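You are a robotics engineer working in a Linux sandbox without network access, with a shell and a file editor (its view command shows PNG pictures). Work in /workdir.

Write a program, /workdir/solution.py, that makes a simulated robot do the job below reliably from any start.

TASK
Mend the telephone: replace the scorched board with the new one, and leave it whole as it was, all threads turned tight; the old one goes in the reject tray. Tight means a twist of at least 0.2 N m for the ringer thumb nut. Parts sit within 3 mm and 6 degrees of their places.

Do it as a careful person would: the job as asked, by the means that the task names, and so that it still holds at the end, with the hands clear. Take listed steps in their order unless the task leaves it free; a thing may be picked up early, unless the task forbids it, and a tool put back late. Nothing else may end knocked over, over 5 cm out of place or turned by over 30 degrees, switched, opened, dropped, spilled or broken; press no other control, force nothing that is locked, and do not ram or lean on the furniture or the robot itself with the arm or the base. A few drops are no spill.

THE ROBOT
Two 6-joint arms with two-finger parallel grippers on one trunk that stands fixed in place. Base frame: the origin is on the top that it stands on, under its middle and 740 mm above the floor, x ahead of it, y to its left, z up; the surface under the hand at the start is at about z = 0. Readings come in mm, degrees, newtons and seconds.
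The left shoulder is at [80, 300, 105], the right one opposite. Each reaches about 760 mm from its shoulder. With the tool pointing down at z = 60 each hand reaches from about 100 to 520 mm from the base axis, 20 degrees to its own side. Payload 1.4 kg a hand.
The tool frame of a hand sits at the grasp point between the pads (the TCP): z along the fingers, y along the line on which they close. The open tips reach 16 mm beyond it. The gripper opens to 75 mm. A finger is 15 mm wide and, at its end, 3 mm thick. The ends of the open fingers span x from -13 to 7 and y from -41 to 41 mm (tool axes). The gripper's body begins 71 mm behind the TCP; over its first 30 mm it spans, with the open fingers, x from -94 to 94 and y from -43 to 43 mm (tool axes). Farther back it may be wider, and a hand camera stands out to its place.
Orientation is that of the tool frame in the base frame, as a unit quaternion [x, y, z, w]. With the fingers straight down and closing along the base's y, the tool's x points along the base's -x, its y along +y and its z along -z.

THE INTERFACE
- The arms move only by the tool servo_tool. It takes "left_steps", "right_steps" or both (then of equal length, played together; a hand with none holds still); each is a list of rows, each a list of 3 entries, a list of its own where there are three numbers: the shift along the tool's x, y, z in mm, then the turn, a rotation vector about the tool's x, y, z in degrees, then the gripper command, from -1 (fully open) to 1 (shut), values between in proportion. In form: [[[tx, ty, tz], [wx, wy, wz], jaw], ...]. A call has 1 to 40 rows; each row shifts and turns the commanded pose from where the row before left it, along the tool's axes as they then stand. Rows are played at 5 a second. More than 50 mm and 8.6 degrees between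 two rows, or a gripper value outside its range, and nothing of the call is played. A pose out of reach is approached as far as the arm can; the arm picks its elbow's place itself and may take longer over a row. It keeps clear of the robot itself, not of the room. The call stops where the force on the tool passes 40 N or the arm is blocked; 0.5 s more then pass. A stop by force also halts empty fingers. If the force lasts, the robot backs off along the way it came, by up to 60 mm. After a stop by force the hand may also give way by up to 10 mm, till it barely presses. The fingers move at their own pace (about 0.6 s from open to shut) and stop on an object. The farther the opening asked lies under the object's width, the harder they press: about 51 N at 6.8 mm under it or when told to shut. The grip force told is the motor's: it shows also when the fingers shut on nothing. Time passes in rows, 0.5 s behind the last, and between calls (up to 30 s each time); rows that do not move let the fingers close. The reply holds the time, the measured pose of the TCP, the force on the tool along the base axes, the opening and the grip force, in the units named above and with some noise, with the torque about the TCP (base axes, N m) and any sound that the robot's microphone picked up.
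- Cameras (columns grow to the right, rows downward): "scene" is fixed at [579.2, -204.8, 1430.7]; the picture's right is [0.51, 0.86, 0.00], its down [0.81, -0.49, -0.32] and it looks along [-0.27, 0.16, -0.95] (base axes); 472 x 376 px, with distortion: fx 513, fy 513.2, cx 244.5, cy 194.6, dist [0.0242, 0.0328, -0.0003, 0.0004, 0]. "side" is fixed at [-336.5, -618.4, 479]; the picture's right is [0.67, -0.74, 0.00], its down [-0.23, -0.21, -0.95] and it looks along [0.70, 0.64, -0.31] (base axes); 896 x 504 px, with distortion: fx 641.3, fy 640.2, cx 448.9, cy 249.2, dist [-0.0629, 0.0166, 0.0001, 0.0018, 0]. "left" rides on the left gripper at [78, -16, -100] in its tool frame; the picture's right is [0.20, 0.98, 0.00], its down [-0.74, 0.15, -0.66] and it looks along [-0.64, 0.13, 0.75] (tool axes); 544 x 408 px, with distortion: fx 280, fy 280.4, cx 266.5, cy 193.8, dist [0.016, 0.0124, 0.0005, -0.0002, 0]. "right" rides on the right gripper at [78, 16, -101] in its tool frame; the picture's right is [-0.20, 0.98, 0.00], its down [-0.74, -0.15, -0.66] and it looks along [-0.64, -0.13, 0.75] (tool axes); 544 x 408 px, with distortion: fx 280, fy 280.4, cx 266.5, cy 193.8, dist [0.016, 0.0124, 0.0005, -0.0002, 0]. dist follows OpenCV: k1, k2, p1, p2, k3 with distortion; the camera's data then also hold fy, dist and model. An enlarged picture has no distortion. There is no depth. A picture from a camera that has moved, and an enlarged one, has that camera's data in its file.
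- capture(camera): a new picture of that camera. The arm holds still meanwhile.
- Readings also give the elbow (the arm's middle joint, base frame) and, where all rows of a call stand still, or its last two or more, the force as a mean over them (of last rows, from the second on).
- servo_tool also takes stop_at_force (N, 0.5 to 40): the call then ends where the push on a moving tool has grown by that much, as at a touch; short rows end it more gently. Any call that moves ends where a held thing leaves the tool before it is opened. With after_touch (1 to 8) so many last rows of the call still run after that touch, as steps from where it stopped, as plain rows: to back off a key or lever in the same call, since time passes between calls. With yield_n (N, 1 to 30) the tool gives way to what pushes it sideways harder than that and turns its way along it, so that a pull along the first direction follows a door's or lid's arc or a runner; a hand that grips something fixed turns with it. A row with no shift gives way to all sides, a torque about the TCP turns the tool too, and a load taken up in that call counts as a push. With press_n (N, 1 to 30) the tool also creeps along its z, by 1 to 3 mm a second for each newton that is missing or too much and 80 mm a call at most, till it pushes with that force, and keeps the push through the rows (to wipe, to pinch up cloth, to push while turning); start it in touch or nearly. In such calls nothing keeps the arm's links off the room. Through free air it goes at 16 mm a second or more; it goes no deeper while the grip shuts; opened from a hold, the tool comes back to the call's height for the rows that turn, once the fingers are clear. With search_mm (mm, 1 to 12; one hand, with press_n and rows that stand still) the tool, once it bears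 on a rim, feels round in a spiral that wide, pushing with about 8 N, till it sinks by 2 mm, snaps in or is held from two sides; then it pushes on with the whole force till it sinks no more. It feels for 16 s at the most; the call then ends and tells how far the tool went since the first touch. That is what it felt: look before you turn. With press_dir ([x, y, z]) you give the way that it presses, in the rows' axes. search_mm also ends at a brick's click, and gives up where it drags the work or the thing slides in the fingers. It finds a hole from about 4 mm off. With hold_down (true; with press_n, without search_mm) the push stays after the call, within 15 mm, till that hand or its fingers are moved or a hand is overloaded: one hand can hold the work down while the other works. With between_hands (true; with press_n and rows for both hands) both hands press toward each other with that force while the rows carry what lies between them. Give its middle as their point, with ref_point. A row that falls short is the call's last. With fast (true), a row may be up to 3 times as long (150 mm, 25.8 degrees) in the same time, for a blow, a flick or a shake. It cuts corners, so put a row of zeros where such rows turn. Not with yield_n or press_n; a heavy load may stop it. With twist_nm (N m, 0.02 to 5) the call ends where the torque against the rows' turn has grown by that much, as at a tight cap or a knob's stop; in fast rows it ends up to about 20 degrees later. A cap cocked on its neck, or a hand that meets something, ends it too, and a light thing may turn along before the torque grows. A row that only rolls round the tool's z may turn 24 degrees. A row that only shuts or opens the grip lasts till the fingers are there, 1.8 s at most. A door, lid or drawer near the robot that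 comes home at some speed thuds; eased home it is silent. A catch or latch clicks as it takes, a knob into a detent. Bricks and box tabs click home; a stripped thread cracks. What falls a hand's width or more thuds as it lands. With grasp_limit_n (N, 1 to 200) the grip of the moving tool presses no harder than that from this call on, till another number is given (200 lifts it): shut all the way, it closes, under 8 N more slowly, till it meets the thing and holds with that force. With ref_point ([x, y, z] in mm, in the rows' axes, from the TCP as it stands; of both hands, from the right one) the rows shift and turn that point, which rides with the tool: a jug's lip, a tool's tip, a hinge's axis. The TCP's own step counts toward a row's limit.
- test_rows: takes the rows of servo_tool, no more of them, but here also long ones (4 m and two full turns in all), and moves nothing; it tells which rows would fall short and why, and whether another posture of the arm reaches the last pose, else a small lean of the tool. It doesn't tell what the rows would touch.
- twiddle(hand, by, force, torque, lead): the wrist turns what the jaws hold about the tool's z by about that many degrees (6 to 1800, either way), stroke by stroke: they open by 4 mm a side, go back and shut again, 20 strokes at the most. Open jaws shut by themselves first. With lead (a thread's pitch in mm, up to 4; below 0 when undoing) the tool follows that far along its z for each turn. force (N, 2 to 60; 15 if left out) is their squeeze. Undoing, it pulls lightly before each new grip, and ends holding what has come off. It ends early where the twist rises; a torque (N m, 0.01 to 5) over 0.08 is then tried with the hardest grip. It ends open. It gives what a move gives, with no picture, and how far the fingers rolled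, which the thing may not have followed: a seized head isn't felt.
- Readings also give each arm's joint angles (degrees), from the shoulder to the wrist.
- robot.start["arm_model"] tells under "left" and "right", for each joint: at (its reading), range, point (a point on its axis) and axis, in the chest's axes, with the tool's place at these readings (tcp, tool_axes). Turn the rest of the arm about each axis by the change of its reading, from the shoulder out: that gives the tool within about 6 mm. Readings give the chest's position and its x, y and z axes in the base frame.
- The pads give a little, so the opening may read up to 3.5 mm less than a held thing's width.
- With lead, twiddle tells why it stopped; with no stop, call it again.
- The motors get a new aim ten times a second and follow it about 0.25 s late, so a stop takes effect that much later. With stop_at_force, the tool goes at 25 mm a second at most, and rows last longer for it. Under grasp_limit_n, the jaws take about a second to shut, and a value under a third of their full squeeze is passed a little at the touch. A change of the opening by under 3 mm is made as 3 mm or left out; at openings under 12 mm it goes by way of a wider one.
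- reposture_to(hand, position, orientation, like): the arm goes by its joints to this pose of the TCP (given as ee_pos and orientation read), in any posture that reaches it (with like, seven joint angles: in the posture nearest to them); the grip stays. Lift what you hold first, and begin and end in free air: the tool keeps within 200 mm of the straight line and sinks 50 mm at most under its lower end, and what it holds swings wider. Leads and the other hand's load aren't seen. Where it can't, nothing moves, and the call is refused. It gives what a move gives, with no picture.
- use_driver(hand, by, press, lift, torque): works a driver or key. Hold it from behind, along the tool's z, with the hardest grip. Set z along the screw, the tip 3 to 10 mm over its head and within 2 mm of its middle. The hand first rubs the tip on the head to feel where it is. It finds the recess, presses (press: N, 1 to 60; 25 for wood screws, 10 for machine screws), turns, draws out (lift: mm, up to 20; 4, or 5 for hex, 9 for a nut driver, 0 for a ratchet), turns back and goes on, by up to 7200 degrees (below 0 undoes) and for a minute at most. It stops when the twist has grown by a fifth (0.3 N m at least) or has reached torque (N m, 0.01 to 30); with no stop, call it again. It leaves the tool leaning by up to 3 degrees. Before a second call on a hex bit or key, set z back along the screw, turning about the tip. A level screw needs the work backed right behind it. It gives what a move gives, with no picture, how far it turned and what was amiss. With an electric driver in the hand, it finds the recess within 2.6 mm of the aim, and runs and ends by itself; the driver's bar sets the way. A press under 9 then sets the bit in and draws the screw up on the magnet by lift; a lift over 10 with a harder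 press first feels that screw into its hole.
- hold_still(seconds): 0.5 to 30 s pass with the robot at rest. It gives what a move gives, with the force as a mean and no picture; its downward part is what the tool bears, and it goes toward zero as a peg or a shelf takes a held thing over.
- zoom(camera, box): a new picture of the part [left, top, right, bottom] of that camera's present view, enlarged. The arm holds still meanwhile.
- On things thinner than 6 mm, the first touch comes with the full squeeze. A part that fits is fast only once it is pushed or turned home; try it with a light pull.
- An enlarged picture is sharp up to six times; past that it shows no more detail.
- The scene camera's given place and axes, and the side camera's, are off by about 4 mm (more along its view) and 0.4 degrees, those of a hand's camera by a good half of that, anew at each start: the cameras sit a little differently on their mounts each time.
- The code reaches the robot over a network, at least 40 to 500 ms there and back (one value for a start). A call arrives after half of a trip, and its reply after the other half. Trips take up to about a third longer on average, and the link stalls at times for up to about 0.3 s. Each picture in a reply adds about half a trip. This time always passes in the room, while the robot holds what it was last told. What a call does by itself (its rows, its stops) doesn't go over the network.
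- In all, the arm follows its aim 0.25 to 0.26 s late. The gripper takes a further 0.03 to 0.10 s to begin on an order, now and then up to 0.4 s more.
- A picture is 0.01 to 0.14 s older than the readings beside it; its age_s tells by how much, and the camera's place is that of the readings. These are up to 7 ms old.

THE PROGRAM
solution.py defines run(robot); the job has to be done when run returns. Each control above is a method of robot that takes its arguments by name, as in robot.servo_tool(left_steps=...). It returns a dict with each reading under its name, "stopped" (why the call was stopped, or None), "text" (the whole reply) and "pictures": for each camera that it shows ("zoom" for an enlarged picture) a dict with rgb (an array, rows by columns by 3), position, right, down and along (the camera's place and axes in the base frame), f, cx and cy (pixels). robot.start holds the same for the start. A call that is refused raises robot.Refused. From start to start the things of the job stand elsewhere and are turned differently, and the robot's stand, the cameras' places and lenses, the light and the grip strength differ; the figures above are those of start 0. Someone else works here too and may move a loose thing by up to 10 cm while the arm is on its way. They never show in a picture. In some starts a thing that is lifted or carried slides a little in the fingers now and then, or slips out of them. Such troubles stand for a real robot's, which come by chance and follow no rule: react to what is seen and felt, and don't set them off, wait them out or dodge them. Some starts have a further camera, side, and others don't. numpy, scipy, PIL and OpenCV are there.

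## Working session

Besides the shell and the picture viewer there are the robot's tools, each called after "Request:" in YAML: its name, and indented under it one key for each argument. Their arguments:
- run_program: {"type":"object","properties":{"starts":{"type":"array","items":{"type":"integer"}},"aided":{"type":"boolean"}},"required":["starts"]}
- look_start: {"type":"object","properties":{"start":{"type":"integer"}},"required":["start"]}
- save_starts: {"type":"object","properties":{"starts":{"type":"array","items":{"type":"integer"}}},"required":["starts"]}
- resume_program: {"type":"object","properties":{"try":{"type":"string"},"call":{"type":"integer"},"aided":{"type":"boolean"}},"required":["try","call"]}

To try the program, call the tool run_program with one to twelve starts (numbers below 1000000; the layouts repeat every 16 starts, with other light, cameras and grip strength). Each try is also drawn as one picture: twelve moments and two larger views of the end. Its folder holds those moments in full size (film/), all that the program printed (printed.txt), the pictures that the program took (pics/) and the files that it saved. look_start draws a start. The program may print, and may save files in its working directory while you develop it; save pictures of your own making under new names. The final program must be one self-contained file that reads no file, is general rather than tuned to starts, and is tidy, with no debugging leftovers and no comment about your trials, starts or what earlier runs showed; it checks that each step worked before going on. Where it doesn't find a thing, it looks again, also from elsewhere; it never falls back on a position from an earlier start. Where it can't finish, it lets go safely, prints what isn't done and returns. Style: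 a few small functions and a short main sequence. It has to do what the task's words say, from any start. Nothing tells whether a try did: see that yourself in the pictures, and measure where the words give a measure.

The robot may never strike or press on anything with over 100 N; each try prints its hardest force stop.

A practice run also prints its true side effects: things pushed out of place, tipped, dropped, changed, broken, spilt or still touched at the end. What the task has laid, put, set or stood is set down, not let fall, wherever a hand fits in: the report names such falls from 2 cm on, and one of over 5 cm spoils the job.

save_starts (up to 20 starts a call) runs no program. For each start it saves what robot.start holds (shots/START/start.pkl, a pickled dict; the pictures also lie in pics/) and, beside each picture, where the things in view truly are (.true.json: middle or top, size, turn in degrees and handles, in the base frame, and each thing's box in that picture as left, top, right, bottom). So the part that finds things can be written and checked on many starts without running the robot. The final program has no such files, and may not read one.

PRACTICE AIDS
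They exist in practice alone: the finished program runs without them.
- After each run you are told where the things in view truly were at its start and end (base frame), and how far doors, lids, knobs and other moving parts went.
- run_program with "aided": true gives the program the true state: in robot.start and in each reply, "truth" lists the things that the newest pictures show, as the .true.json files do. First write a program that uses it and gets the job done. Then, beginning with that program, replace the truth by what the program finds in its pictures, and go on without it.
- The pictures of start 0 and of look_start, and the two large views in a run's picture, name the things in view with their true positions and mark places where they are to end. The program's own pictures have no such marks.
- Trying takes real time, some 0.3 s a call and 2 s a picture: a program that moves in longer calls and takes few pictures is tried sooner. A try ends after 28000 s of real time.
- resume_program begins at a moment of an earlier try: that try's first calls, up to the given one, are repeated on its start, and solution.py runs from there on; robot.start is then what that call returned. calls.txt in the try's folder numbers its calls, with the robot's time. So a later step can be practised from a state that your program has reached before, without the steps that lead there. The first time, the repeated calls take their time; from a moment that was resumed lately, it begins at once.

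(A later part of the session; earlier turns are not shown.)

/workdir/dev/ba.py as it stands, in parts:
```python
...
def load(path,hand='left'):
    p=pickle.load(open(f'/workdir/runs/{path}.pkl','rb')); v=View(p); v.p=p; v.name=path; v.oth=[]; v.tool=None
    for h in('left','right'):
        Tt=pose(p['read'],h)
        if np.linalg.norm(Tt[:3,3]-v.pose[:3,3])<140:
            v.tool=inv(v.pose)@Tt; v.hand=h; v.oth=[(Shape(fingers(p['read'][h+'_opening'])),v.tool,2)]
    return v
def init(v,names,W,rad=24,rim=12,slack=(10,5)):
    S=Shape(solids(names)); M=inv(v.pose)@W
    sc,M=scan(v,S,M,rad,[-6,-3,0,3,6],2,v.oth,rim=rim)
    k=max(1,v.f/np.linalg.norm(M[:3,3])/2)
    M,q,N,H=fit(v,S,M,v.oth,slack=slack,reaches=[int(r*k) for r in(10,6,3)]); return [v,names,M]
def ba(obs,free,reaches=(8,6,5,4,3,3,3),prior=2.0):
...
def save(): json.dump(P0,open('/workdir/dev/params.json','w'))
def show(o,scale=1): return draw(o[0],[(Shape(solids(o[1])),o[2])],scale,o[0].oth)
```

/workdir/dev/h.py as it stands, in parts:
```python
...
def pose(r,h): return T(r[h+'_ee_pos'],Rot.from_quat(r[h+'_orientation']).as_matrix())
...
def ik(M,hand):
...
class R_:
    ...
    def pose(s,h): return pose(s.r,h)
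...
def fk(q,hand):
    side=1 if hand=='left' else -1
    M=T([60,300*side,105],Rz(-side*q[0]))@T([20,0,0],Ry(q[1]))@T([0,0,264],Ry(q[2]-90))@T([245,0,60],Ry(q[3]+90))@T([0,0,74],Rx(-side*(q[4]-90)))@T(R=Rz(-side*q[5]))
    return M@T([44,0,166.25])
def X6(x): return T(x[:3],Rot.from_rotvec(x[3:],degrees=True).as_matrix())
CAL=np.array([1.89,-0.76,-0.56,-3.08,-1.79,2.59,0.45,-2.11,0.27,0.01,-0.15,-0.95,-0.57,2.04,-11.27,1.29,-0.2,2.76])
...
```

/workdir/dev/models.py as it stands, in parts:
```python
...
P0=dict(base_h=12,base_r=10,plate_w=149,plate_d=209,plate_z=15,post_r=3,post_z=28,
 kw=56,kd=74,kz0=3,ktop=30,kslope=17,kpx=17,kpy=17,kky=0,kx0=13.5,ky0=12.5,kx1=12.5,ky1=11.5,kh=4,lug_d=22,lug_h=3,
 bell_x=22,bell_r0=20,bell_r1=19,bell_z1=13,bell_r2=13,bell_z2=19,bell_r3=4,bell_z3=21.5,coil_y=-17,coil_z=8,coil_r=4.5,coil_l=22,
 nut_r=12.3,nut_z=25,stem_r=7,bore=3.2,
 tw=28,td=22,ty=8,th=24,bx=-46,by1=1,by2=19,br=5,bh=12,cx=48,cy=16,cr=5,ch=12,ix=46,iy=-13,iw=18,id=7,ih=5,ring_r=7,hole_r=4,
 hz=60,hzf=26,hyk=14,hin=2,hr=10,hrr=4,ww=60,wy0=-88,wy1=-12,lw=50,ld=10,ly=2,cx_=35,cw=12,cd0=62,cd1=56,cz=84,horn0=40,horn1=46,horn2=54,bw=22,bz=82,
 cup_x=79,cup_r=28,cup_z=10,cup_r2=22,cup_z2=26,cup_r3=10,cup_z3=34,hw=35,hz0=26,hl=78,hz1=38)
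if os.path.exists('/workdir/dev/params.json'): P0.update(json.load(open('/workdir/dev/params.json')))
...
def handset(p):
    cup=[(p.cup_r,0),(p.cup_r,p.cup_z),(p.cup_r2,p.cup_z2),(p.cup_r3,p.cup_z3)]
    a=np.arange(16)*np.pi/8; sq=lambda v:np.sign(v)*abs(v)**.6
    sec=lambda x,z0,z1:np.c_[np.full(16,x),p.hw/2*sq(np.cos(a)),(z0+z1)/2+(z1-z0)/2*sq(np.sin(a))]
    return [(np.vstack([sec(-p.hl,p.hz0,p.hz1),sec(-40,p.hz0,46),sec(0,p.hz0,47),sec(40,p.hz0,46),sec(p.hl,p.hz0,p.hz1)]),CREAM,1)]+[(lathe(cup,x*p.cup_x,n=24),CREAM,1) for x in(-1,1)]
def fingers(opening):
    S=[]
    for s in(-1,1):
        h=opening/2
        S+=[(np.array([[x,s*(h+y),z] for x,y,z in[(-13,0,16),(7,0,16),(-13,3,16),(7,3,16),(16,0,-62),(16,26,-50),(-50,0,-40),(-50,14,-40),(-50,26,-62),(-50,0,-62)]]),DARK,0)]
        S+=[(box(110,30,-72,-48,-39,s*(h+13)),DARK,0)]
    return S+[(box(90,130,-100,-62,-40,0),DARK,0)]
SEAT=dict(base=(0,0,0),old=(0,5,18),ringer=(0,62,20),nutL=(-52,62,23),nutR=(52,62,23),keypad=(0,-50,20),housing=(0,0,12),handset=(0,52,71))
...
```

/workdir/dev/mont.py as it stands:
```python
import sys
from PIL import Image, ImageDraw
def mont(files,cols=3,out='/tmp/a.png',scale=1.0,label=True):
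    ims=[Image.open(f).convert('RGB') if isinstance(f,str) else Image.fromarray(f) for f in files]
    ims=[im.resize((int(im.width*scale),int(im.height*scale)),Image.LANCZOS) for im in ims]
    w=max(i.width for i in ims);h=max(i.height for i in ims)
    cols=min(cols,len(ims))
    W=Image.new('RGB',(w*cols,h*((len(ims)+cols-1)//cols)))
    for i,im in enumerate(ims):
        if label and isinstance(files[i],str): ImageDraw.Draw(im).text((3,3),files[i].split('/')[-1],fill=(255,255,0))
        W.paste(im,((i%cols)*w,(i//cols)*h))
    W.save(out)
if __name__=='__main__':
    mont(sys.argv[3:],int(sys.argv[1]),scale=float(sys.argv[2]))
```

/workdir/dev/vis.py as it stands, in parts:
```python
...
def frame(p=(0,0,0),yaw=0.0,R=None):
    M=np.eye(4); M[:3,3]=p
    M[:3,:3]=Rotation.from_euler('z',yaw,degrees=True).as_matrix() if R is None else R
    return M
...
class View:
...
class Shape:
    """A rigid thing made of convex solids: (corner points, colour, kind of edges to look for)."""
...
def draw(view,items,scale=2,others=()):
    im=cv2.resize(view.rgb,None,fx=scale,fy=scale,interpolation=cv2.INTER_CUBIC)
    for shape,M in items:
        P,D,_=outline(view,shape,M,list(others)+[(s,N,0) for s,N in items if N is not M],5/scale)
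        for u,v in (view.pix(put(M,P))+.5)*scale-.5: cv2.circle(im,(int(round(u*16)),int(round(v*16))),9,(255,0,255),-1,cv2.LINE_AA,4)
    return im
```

```bash
cd /workdir/runs/015_start0; cat log.txt | cut -c1-250
```

```text
0 0 meas 0.0 [0.2, -0.6, -0.3] [0.01, 0.0, -0.03] [] None
-3 0 meas -0.5 [0.5, 0.3, 0.0] [0.09, 0.06, 0.12] [] None
-6 0 meas -2.5 [-0.5, -3.0, 0.4] [0.27, 0.07, 0.23] [] None
-9 0 meas -5.3 [-1.3, -2.3, 0.3] [0.34, -0.02, 0.24] [] None
-12 0 meas -8.1 [-0.5, -1.2, -0.7] [0.18, 0.04, 0.3] [] None
-15 0 meas -10.9 [-1.0, -1.0, -0.1] [0.17, -0.02, 0.33] [] None
-18 0 meas -13.7 [0.3, -0.6, 0.0] [0.23, 0.11, 0.32] [] None
-21 0 meas -16.7 [-0.4, 0.1, -0.2] [0.06, 0.02, 0.34] [] None
   T telephone base [272.0, 82.0, 16.0] -94.0 0 [0.0, 32.0]
   T ringer thumb nut [339.0, 129.0, 40.0] -129.0 0 [23.0, 58.0]
   T ringer thumb nut [330.0, 26.0, 40.0] -94.0 0 [23.0, 58.0]
-21 -30 meas -17.3 [0.8, -1.1, 16.8] [0.28, -0.03, 0.25] [] None
-24 -30 meas -19.3 [0.3, -1.1, 15.6] [0.33, -0.06, 0.41] [] None
-27 -30 meas -22.0 [1.7, -0.2, 16.6] [0.18, 0.07, 0.37] [] None
-30 -30 meas -24.9 [0.8, -0.5, 15.8] [0.16, -0.03, 0.47] [] None
-33 -30 meas -27.6 [1.0, 0.2, 14.5] [0.14, -0.02, 0.54] [] None
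-36 -30 meas -30.5 [0.9, -0.5, 16.2] [0.12, 0.02, 0.55] [] None
-39 -30 meas -33.3 [1.3, 0.4, 16.4] [-0.09, 0.04, 0.57] [] None
-42 -30 meas -36.7 [0.0, -0.1, 15.3] [-0.03, -0.11, 0.51] [] None
-45 -30 meas -39.9 [0.1, -0.3, 15.6] [0.0, -0.09, 0.45] [] None
-48 -30 meas -43.1 [-0.6, 0.1, 12.3] [0.0, -0.07, 0.46] [] None
-51 -30 meas -46.1 [-0.8, 1.5, 15.2] [-0.27, 0.02, 0.44] [] None
-54 -30 meas -49.7 [-0.5, 0.5, 14.4] [-0.07, -0.08, 0.32] [] None
-57 -30 meas -53.0 [-0.6, -0.2, 14.1] [-0.07, -0.18, 0.29] [] None
-60 -30 meas -55.6 [-0.3, -0.4, 14.9] [-0.08, -0.17, 0.4] [] None
-63 -30 meas -57.7 [-0.7, -0.2, 15.1] [-0.3, -0.13, 0.47] [] None
   T telephone base [272.0, 82.0, 16.0] -95.0 0 [0.0, 32.0]
   T ringer thumb nut [339.0, 129.0, 40.0] -148.0 0 [23.0, 58.0]
   T ringer thumb nut [330.0, 26.0, 40.0] -94.0 0 [23.0, 58.0]
-60 -30 meas -57.7 [0.7, 1.0, 14.4] [-0.19, 0.09, 0.2] [] None
-57 -30 meas -57.2 [1.1, 0.1, 13.5] [-0.17, 0.33, -0.09] [] None
-54 -30 meas -55.5 [0.0, 1.5, 13.1] [-0.26, 0.0, -0.25] [] None
-51 -30 meas -53.2 [2.1, 1.2, 15.4] [-0.19, 0.27, -0.29] [] None
-48 -30 meas -51.0 [0.7, 0.4, 13.5] [-0.07, 0.05, -0.47] [] None
-45 -30 meas -48.1 [0.8, 0.0, 15.3] [-0.06, 0.23, -0.4] [] None
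-42 -30 meas -44.9 [0.0, 1.0, 14.6] [-0.13, -0.09, -0.44] [] None
-39 -30 meas -42.0 [1.2, 0.7, 14.2] [-0.1, -0.07, -0.39] [] None
-36 -30 meas -38.5 [0.6, 0.5, 14.4] [-0.08, 0.07, -0.33] [] None
-33 -30 meas -35.3 [1.1, 2.2, 13.9] [-0.03, 0.03, -0.35] [] None
-30 -30 meas -32.2 [1.2, 1.7, 15.7] [0.02, 0.07, -0.29] [] None
-27 -30 meas -28.9 [1.4, 1.4, 15.3] [0.12, 0.08, -0.23] [] None
-24 -30 meas -25.8 [-0.1, 2.8, 15.0] [-0.26, -0.17, -0.22] [] None
-21 -30 meas -22.6 [0.1, 2.1, 15.5] [-0.07, 0.02, -0.21] [] None
-18 -30 meas -19.5 [1.3, 1.4, 15.5] [0.18, -0.06, -0.2] [] None
-15 -30 meas -16.1 [1.3, 1.9, 16.9] [0.14, 0.0, -0.11] [] None
-12 -30 meas -13.3 [-0.3, 1.2, 15.4] [-0.08, -0.33, -0.15] [] None
   T telephone base [272.0, 82.0, 16.0] -95.0 0 [0.0, 32.0]
   T ringer thumb nut [339.0, 129.0, 40.0] -109.0 0 [23.0, 58.0]
   T ringer thumb nut [330.0, 26.0, 40.0] -94.0 0 [23.0, 58.0]
```

```bash
cd /workdir
ls runs/004_start0/*.pkl runs/005_start0/*.pkl | xargs -n1 basename | tr '\n' ' '; cd runs; python3 ../dev/mont.py 4 0.9 005_start0/h[0-6].png 004_start0/h*.png
```

```text
g0.pkl g1.pkl g2.pkl h0.pkl h1.pkl h2.pkl h3.pkl h4.pkl s0.pkl s1.pkl s2.pkl s3.pkl s4.pkl s5.pkl c0.pkl h0.pkl h1.pkl h2.pkl h3.pkl h4.pkl h5.pkl h6.pkl p0.pkl s0.pkl s1.pkl s2.pkl s3.pkl 
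```

View /tmp/a.png

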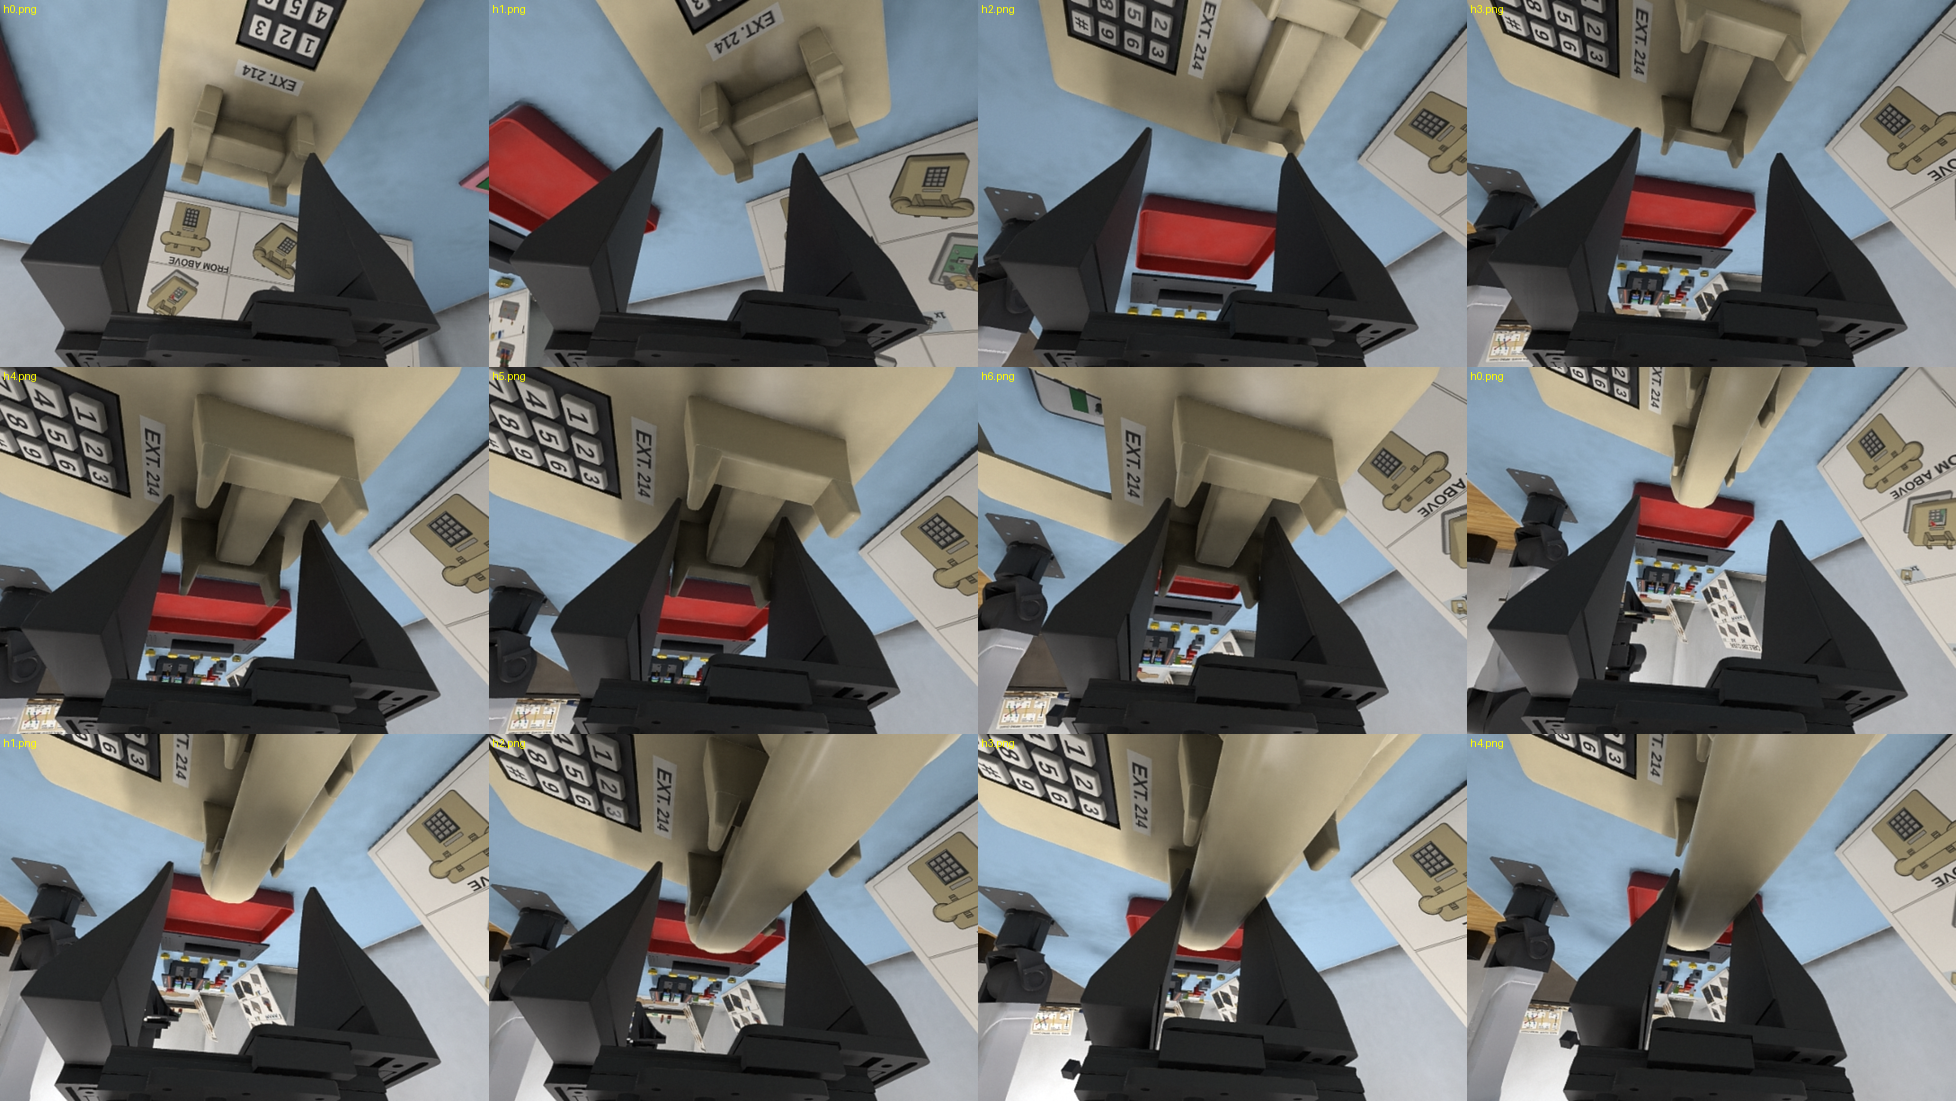

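```bash
cd /workdir; cat > dev/t5.py <<'E'
from ba import *
from h import X6,CAL,fk,ik
def W_(v,W):
    if v.tool is None: return W
    A=v.pose@v.tool; Tr=X6(CAL[12:])@fk(ik(A,'left')+CAL[:6],'left')@X6(CAL[6:12]); return A@inv(Tr)@W
W=frame([270,72,0],-91)
obs=[]
for n in ['h0','h1','h2','h3','h4','s0','s1','s2','s3']:
    v=load('005_start0/'+n); obs.append(init(v,['base','keypad','housing'],W_(v,W),rad=12))
pickle.dump(None,open('/tmp/x','wb'))
mont([show(o) for o in obs],3,scale=0.8)
E
cd dev; python3 t5.py
```

```text
(no output)
```

View /tmp/a.png

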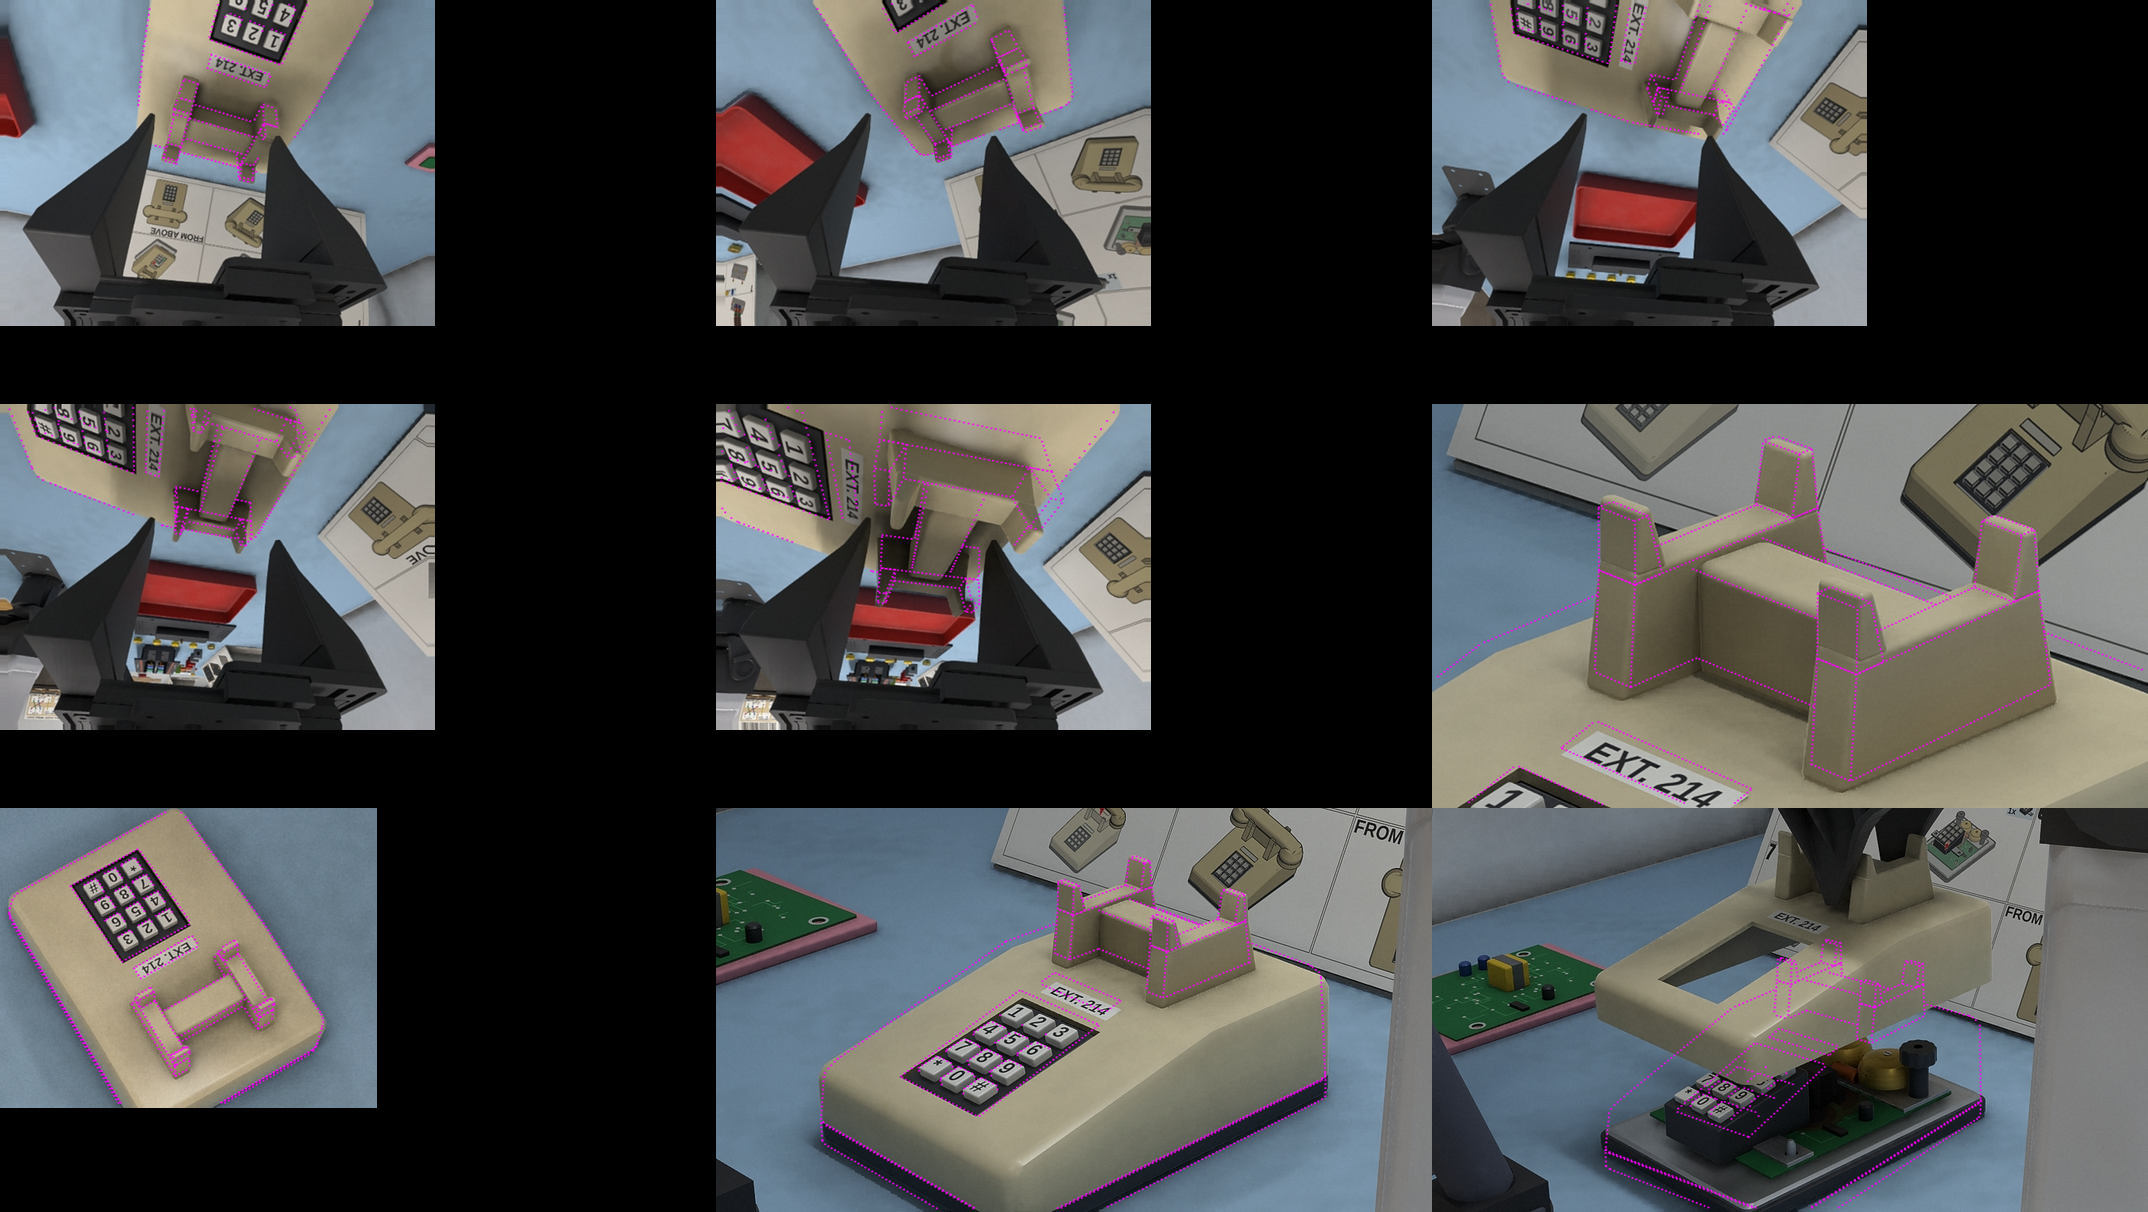

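```bash
cd /workdir; cat > dev/t5.py <<'E'
from ba import *
from h import X6,CAL,fk,ik
def W_(v,W):
    if v.tool is None: return W
    A=v.pose@v.tool; Tr=X6(CAL[12:])@fk(ik(A,'left')+CAL[:6],'left')@X6(CAL[6:12]); return A@inv(Tr)@W
if __name__=='__main__':
  W=frame([270,72,0],-91); P0.update(hz=57,hzf=27,ly=0.5)
  obs=[]
  for n in ['h0','h1','h2','h3','s0','s1','s2']:
    v=load('005_start0/'+n); obs.append(init(v,['base','keypad','housing'],W_(v,W),rad=12))
  ba(obs,'hz hzf hyk hin hr hrr ww wy0 wy1 lw ld ly cx_ cw cd0 cd1 cz horn0 horn1 horn2 bw bz'.split(),prior=3); save()
  for n in ['h4','h5']:
    v=load('005_start0/'+n); obs.append(init(v,['base','keypad','housing'],W_(v,W),rad=6))
  mont([show(o) for o in obs[2:]],3,scale=0.8)
E
cd dev; python3 t5.py; cd ../runs/004_start0; python3 ../../dev/mont.py 3 0.6 s[0-5].png g[0-2].png; cp /tmp/a.png /tmp/b.png; cd ../../dev; python3 t5.py >/dev/null
```

```text
8 0.47 3.15
6 0.51 0.82
5 0.508 0.59
4 0.494 0.5
3 0.472 0.28
3 0.475 0.27
3 0.478 0.18
{'hz': (57, 54.82), 'hzf': (27, 27.81), 'hyk': (14, 17.99), 'hin': (2, 0.24), 'hr': (10, 9.09), 'hrr': (4, 4.32), 'ww': (60, 59.24), 'wy0': (-88, -88.84), 'wy1': (-12, -11.62), 'lw': (50, 50.13), 'ld': (10, 10.67), 'ly': (0.5, 1.96), 'cx_': (35, 36.11), 'cw': (12, 13.29), 'cd0': (62, 66.38), 'cd1': (56, 54.72), 'cz': (84, 84.05), 'horn0': (40, 39.4), 'horn1': (46, 46.19), 'horn2': (54, 53.6), 'bw': (22, 21.33), 'bz': (82, 81.18)}
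```

View /tmp/a.png

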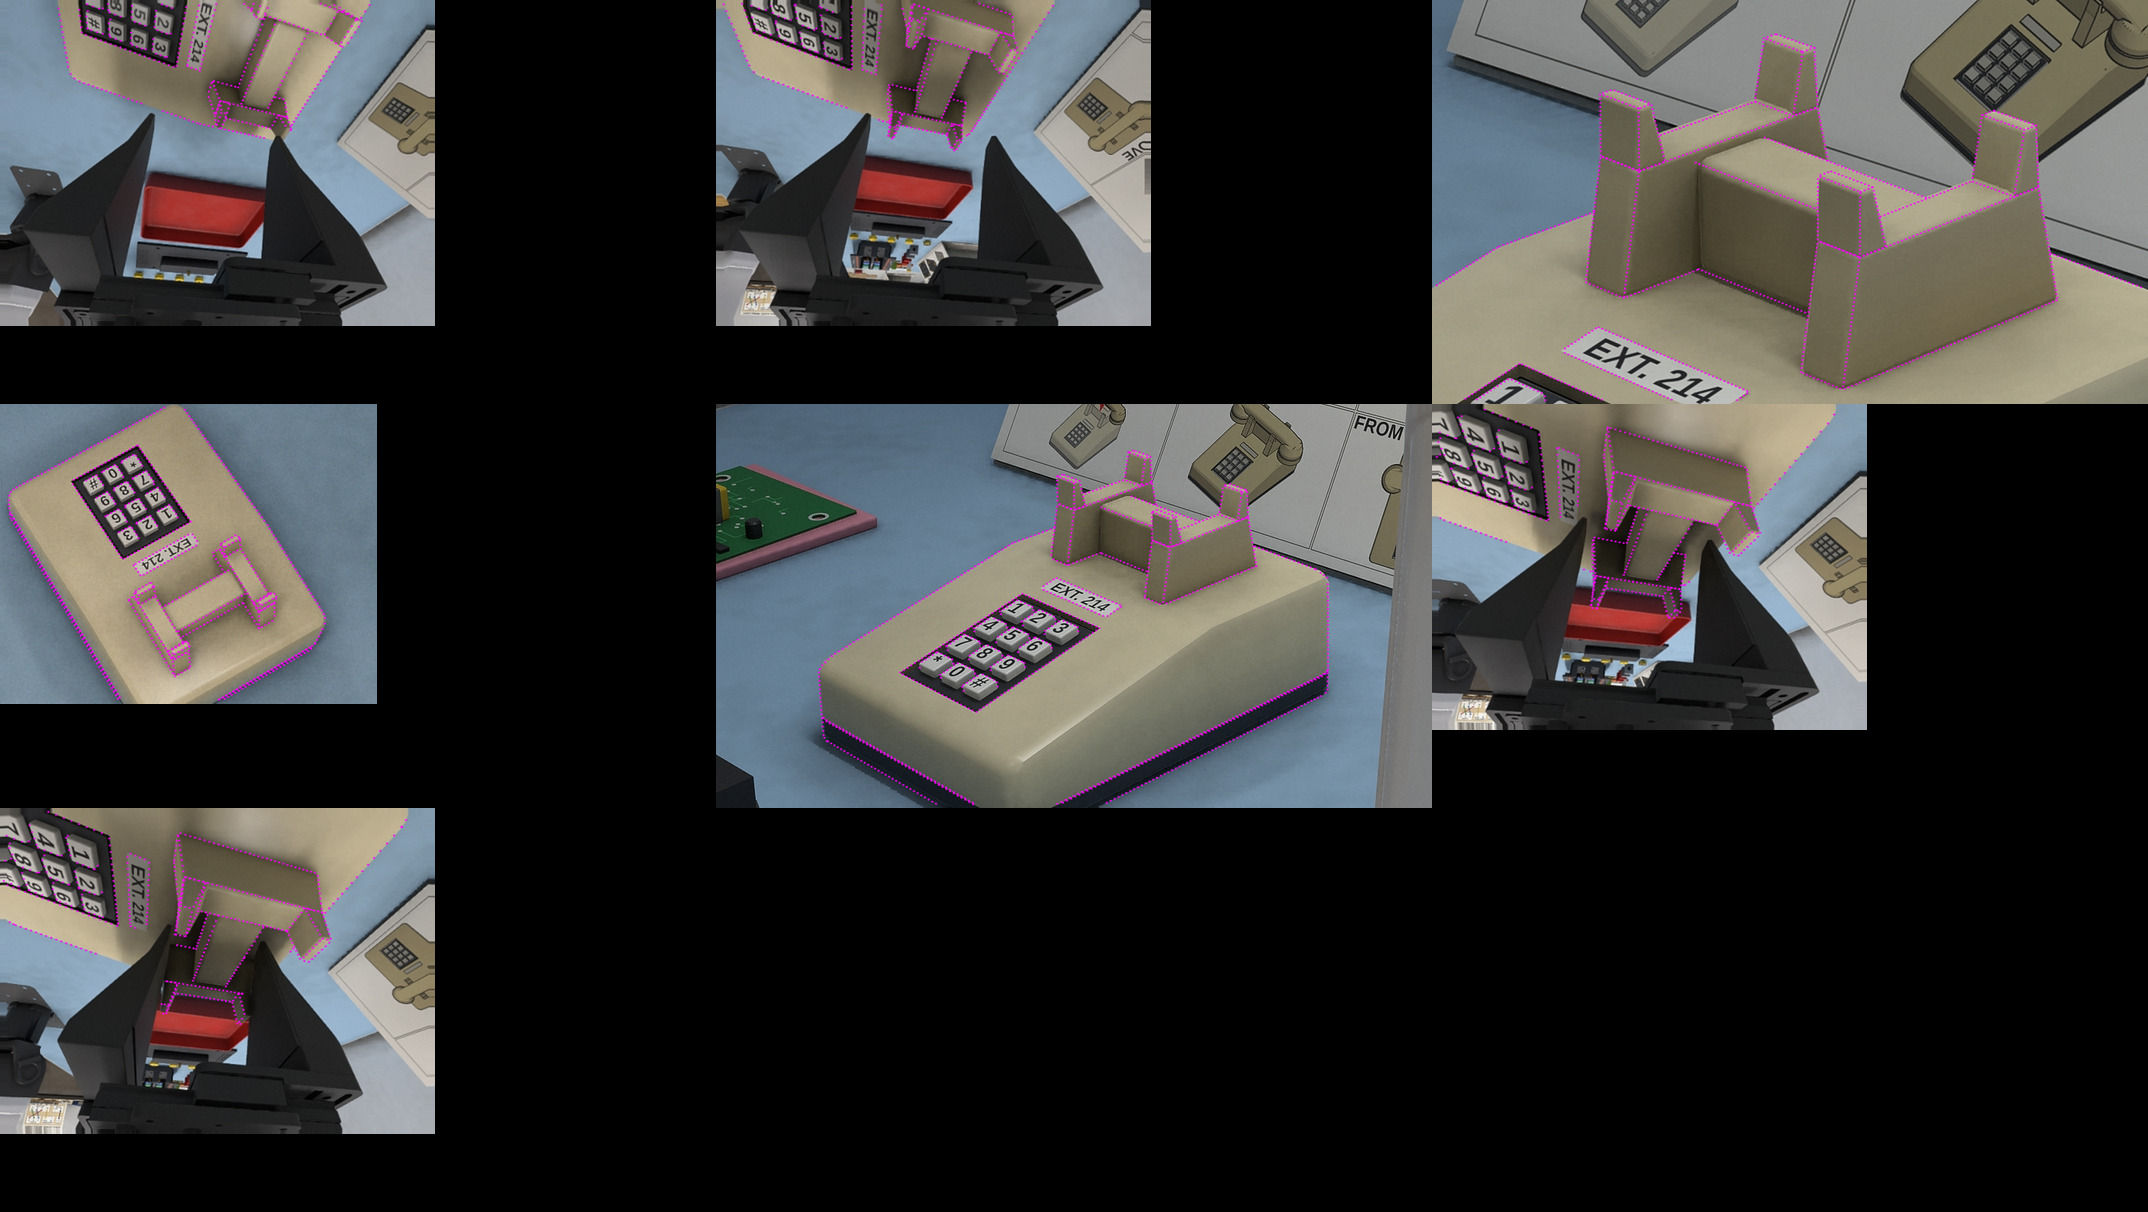

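View /tmp/b.png

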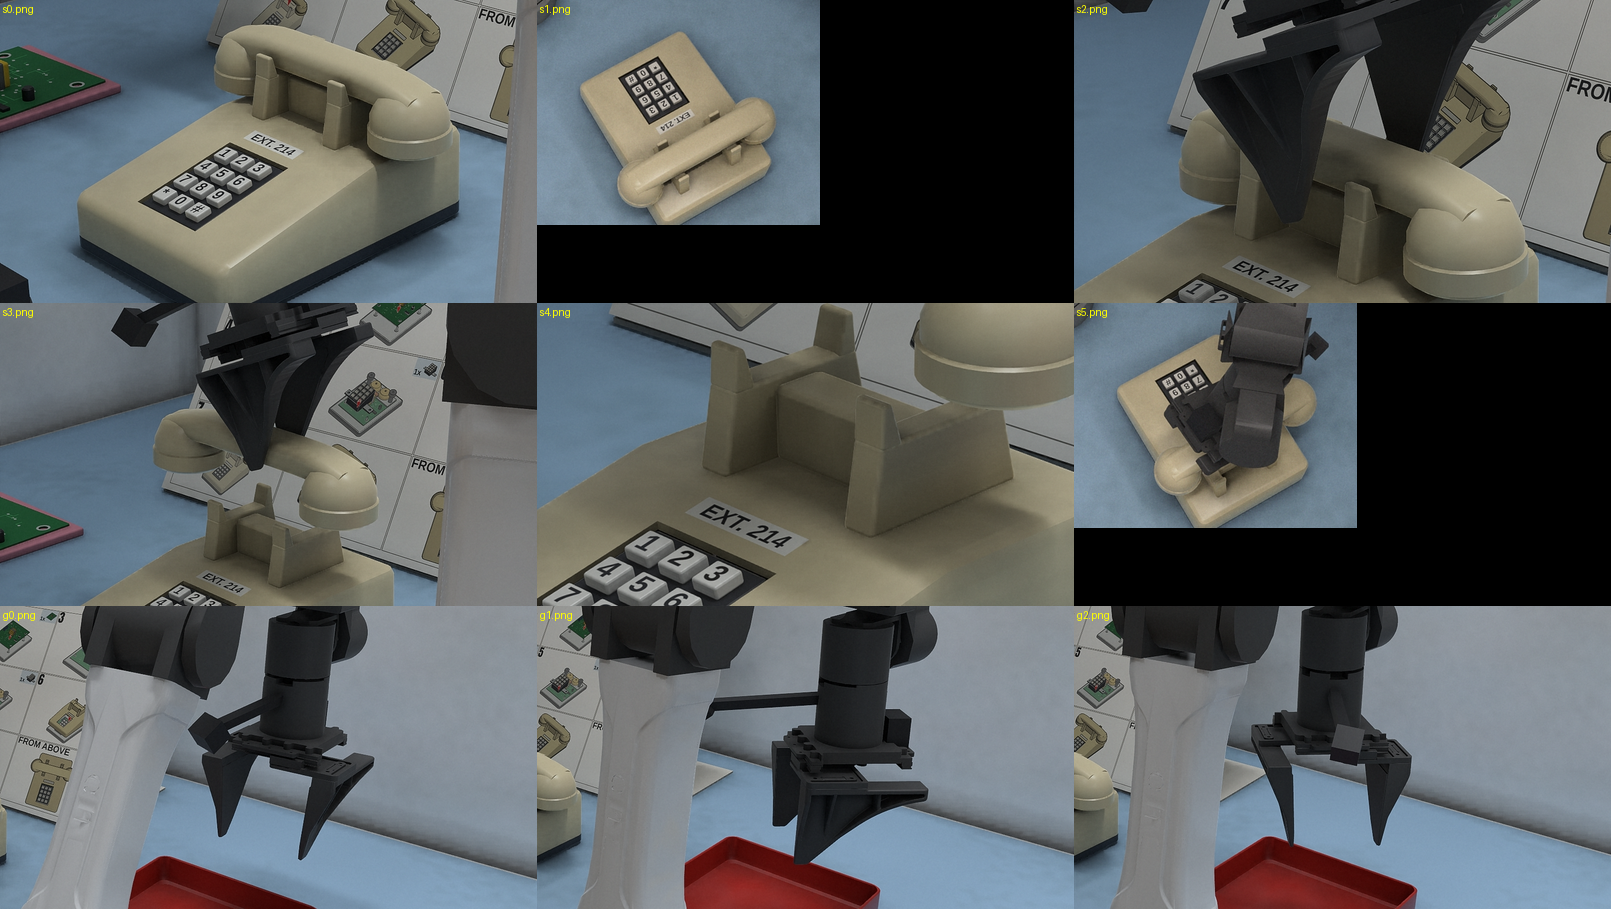

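```bash
cd /workdir/dev; python3 - <<'E'
import re
s=open('models.py').read()
s=s.replace("hl=78,hz1=38)","hl=74,hz1=39,hz2=45.5,hx2=45,hsq=.6,hzm=27)")
s=s.replace("sq=lambda v:np.sign(v)*abs(v)**.6","sq=lambda v:np.sign(v)*abs(v)**(p.hsq)")
s=s.replace("sec(-p.hl,p.hz0,p.hz1),sec(-40,p.hz0,46),sec(0,p.hz0,47),sec(40,p.hz0,46),sec(p.hl,p.hz0,p.hz1)","sec(-p.hl,p.hz0,p.hz1),sec(-p.hx2,p.hz0,p.hz2),sec(0,p.hzm,47),sec(p.hx2,p.hz0,p.hz2),sec(p.hl,p.hz0,p.hz1)")
open('models.py','w').write(s)
E
cat > t6.py <<'E'
from t5 import *
W=frame([270,72,0],-91); P0.update(cup_r2=24,cup_z2=24,cup_r3=12,cup_z3=35,hz0=25,hzm=26)
SEAT['handset']=(1,52,71)
obs=[]
for n in ['s0','s1','h0','h1','h2','h3']:
    v=load('004_start0/'+n); obs.append(init(v,['base','keypad','housing','handset'],W_(v,W),rad=10))
ba(obs,'cup_x cup_r cup_z cup_r2 cup_z2 cup_r3 cup_z3 hw hz0 hz1 hz2 hzm'.split(),prior=2); save()
mont([show(o) for o in obs],3,scale=0.8)
E
python3 t6.py
```

```text
8 0.547 3.87
6 0.528 1.64
5 0.524 1.12
4 0.502 0.85
3 0.48 0.85
3 0.484 0.41
3 0.485 0.41
{'cup_x': (79, 78.97), 'cup_r': (28, 27.97), 'cup_z': (10, 11.08), 'cup_r2': (24, 25.81), 'cup_z2': (24, 26.5), 'cup_r3': (12, 15.92), 'cup_z3': (35, 38.88), 'hw': (35, 34.36), 'hz0': (25, 26.04), 'hz1': (38, 44.39), 'hz2': (45.5, 47.93), 'hzm': (26, 26.0)}
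```

View /tmp/a.png

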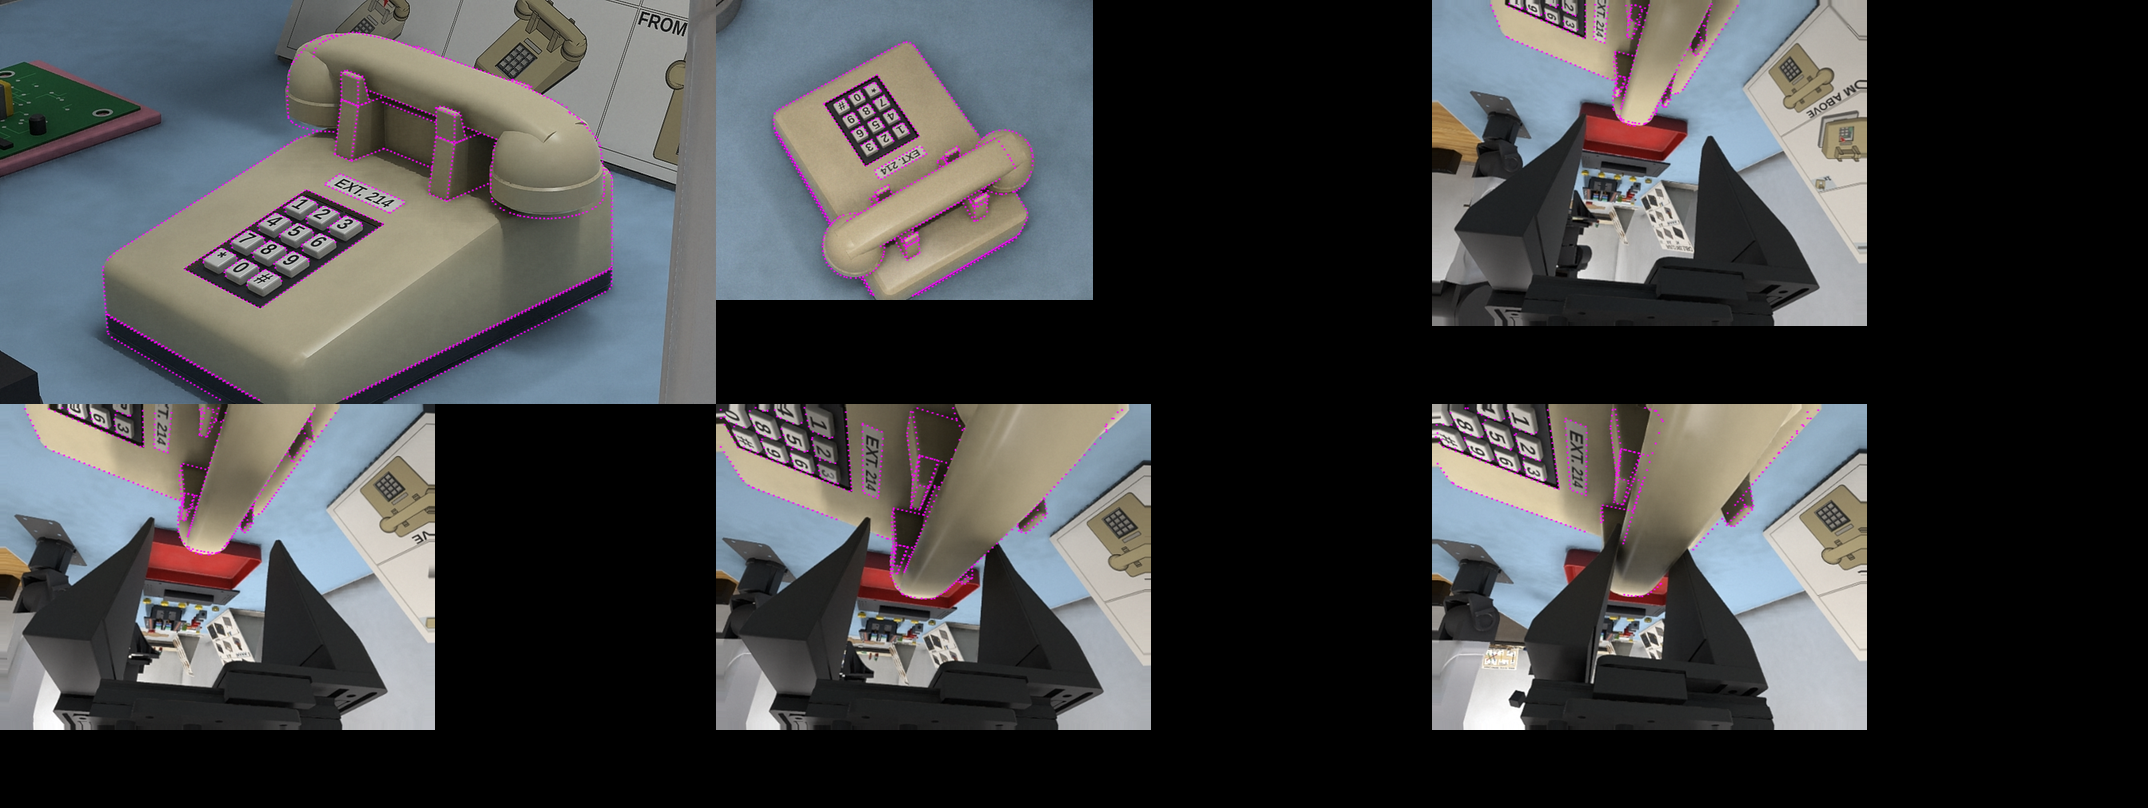

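```bash
cd /workdir/dev; cat > t7.py <<'E'
from ba import *
def loadstart(i,h):
    s=pickle.load(open(f'/workdir/shots/{i}/start.pkl','rb')); v=View(s['pictures'][h]); v.tool=inv(v.pose)@pose(s,h); v.oth=[]; v.opening=s[h+'_opening']; return v
if __name__=='__main__':
    ims=[]
    for i,h in [(0,'left'),(1,'right'),(5,'left'),(8,'right')]:
        v=loadstart(i,h); print(v.f,v.size,inv(v.tool)[:3,3],v.opening)
        S=Shape([(q,c,1) for q,c,k in fingers(v.opening)]); im=draw(v,[(S,v.tool)],2); ims.append(np.clip(im**0.7*5.3,0,255).astype(np.uint8)[int(im.shape[0]*.25):])
    mont(ims,2)
    for i in range(16):
        v=loadstart(i,'left'); print(i,v.f,v.size,inv(v.tool)[:3,3],inv(v.tool)[:3,2])
E
python3 t7.py
```

```text
280.0 [544 408] [  79.52  -16.7  -100.42] 75.0
280.0 [544 408] [  78.06   16.95 -100.84] 75.0
280.0 [544 408] [  77.42  -16.81 -100.63] 75.1
280.0 [544 408] [  78.45   15.81 -101.28] 75.0
0 280.0 [544 408] [  79.52  -16.7  -100.42] [-0.64  0.13  0.75]
1 280.0 [544 408] [  78.21  -17.2  -100.5 ] [-0.64  0.14  0.75]
2 280.0 [544 408] [  78.69  -15.06 -100.49] [-0.64  0.13  0.75]
3 280.0 [544 408] [  77.02  -16.71 -100.71] [-0.64  0.13  0.75]
4 280.0 [544 408] [  77.73  -15.04 -100.8 ] [-0.64  0.13  0.75]
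5 280.0 [544 408] [  77.42  -16.81 -100.63] [-0.64  0.13  0.75]
6 280.0 [544 408] [  78.52  -17.61 -100.6 ] [-0.64  0.13  0.75]
7 280.0 [544 408] [  77.11  -16.8  -100.42] [-0.64  0.13  0.75]
8 280.0 [544 408] [  77.72  -15.41 -100.73] [-0.64  0.13  0.75]
9 280.0 [544 408] [  79.52  -17.01 -100.74] [-0.64  0.13  0.75]
10 280.0 [544 408] [  77.01  -16.   -100.34] [-0.64  0.13  0.75]
11 280.0 [544 408] [  77.35  -15.75 -100.43] [-0.64  0.13  0.75]
12 280.0 [544 408] [  78.82  -15.1  -100.34] [-0.64  0.13  0.76]
13 280.0 [544 408] [  78.41  -17.6  -100.5 ] [-0.64  0.13  0.75]
14 280.0 [544 408] [  77.32  -16.5  -100.26] [-0.64  0.13  0.75]
15 280.0 [544 408] [  77.38  -15.86 -100.69] [-0.64  0.13  0.75]
```

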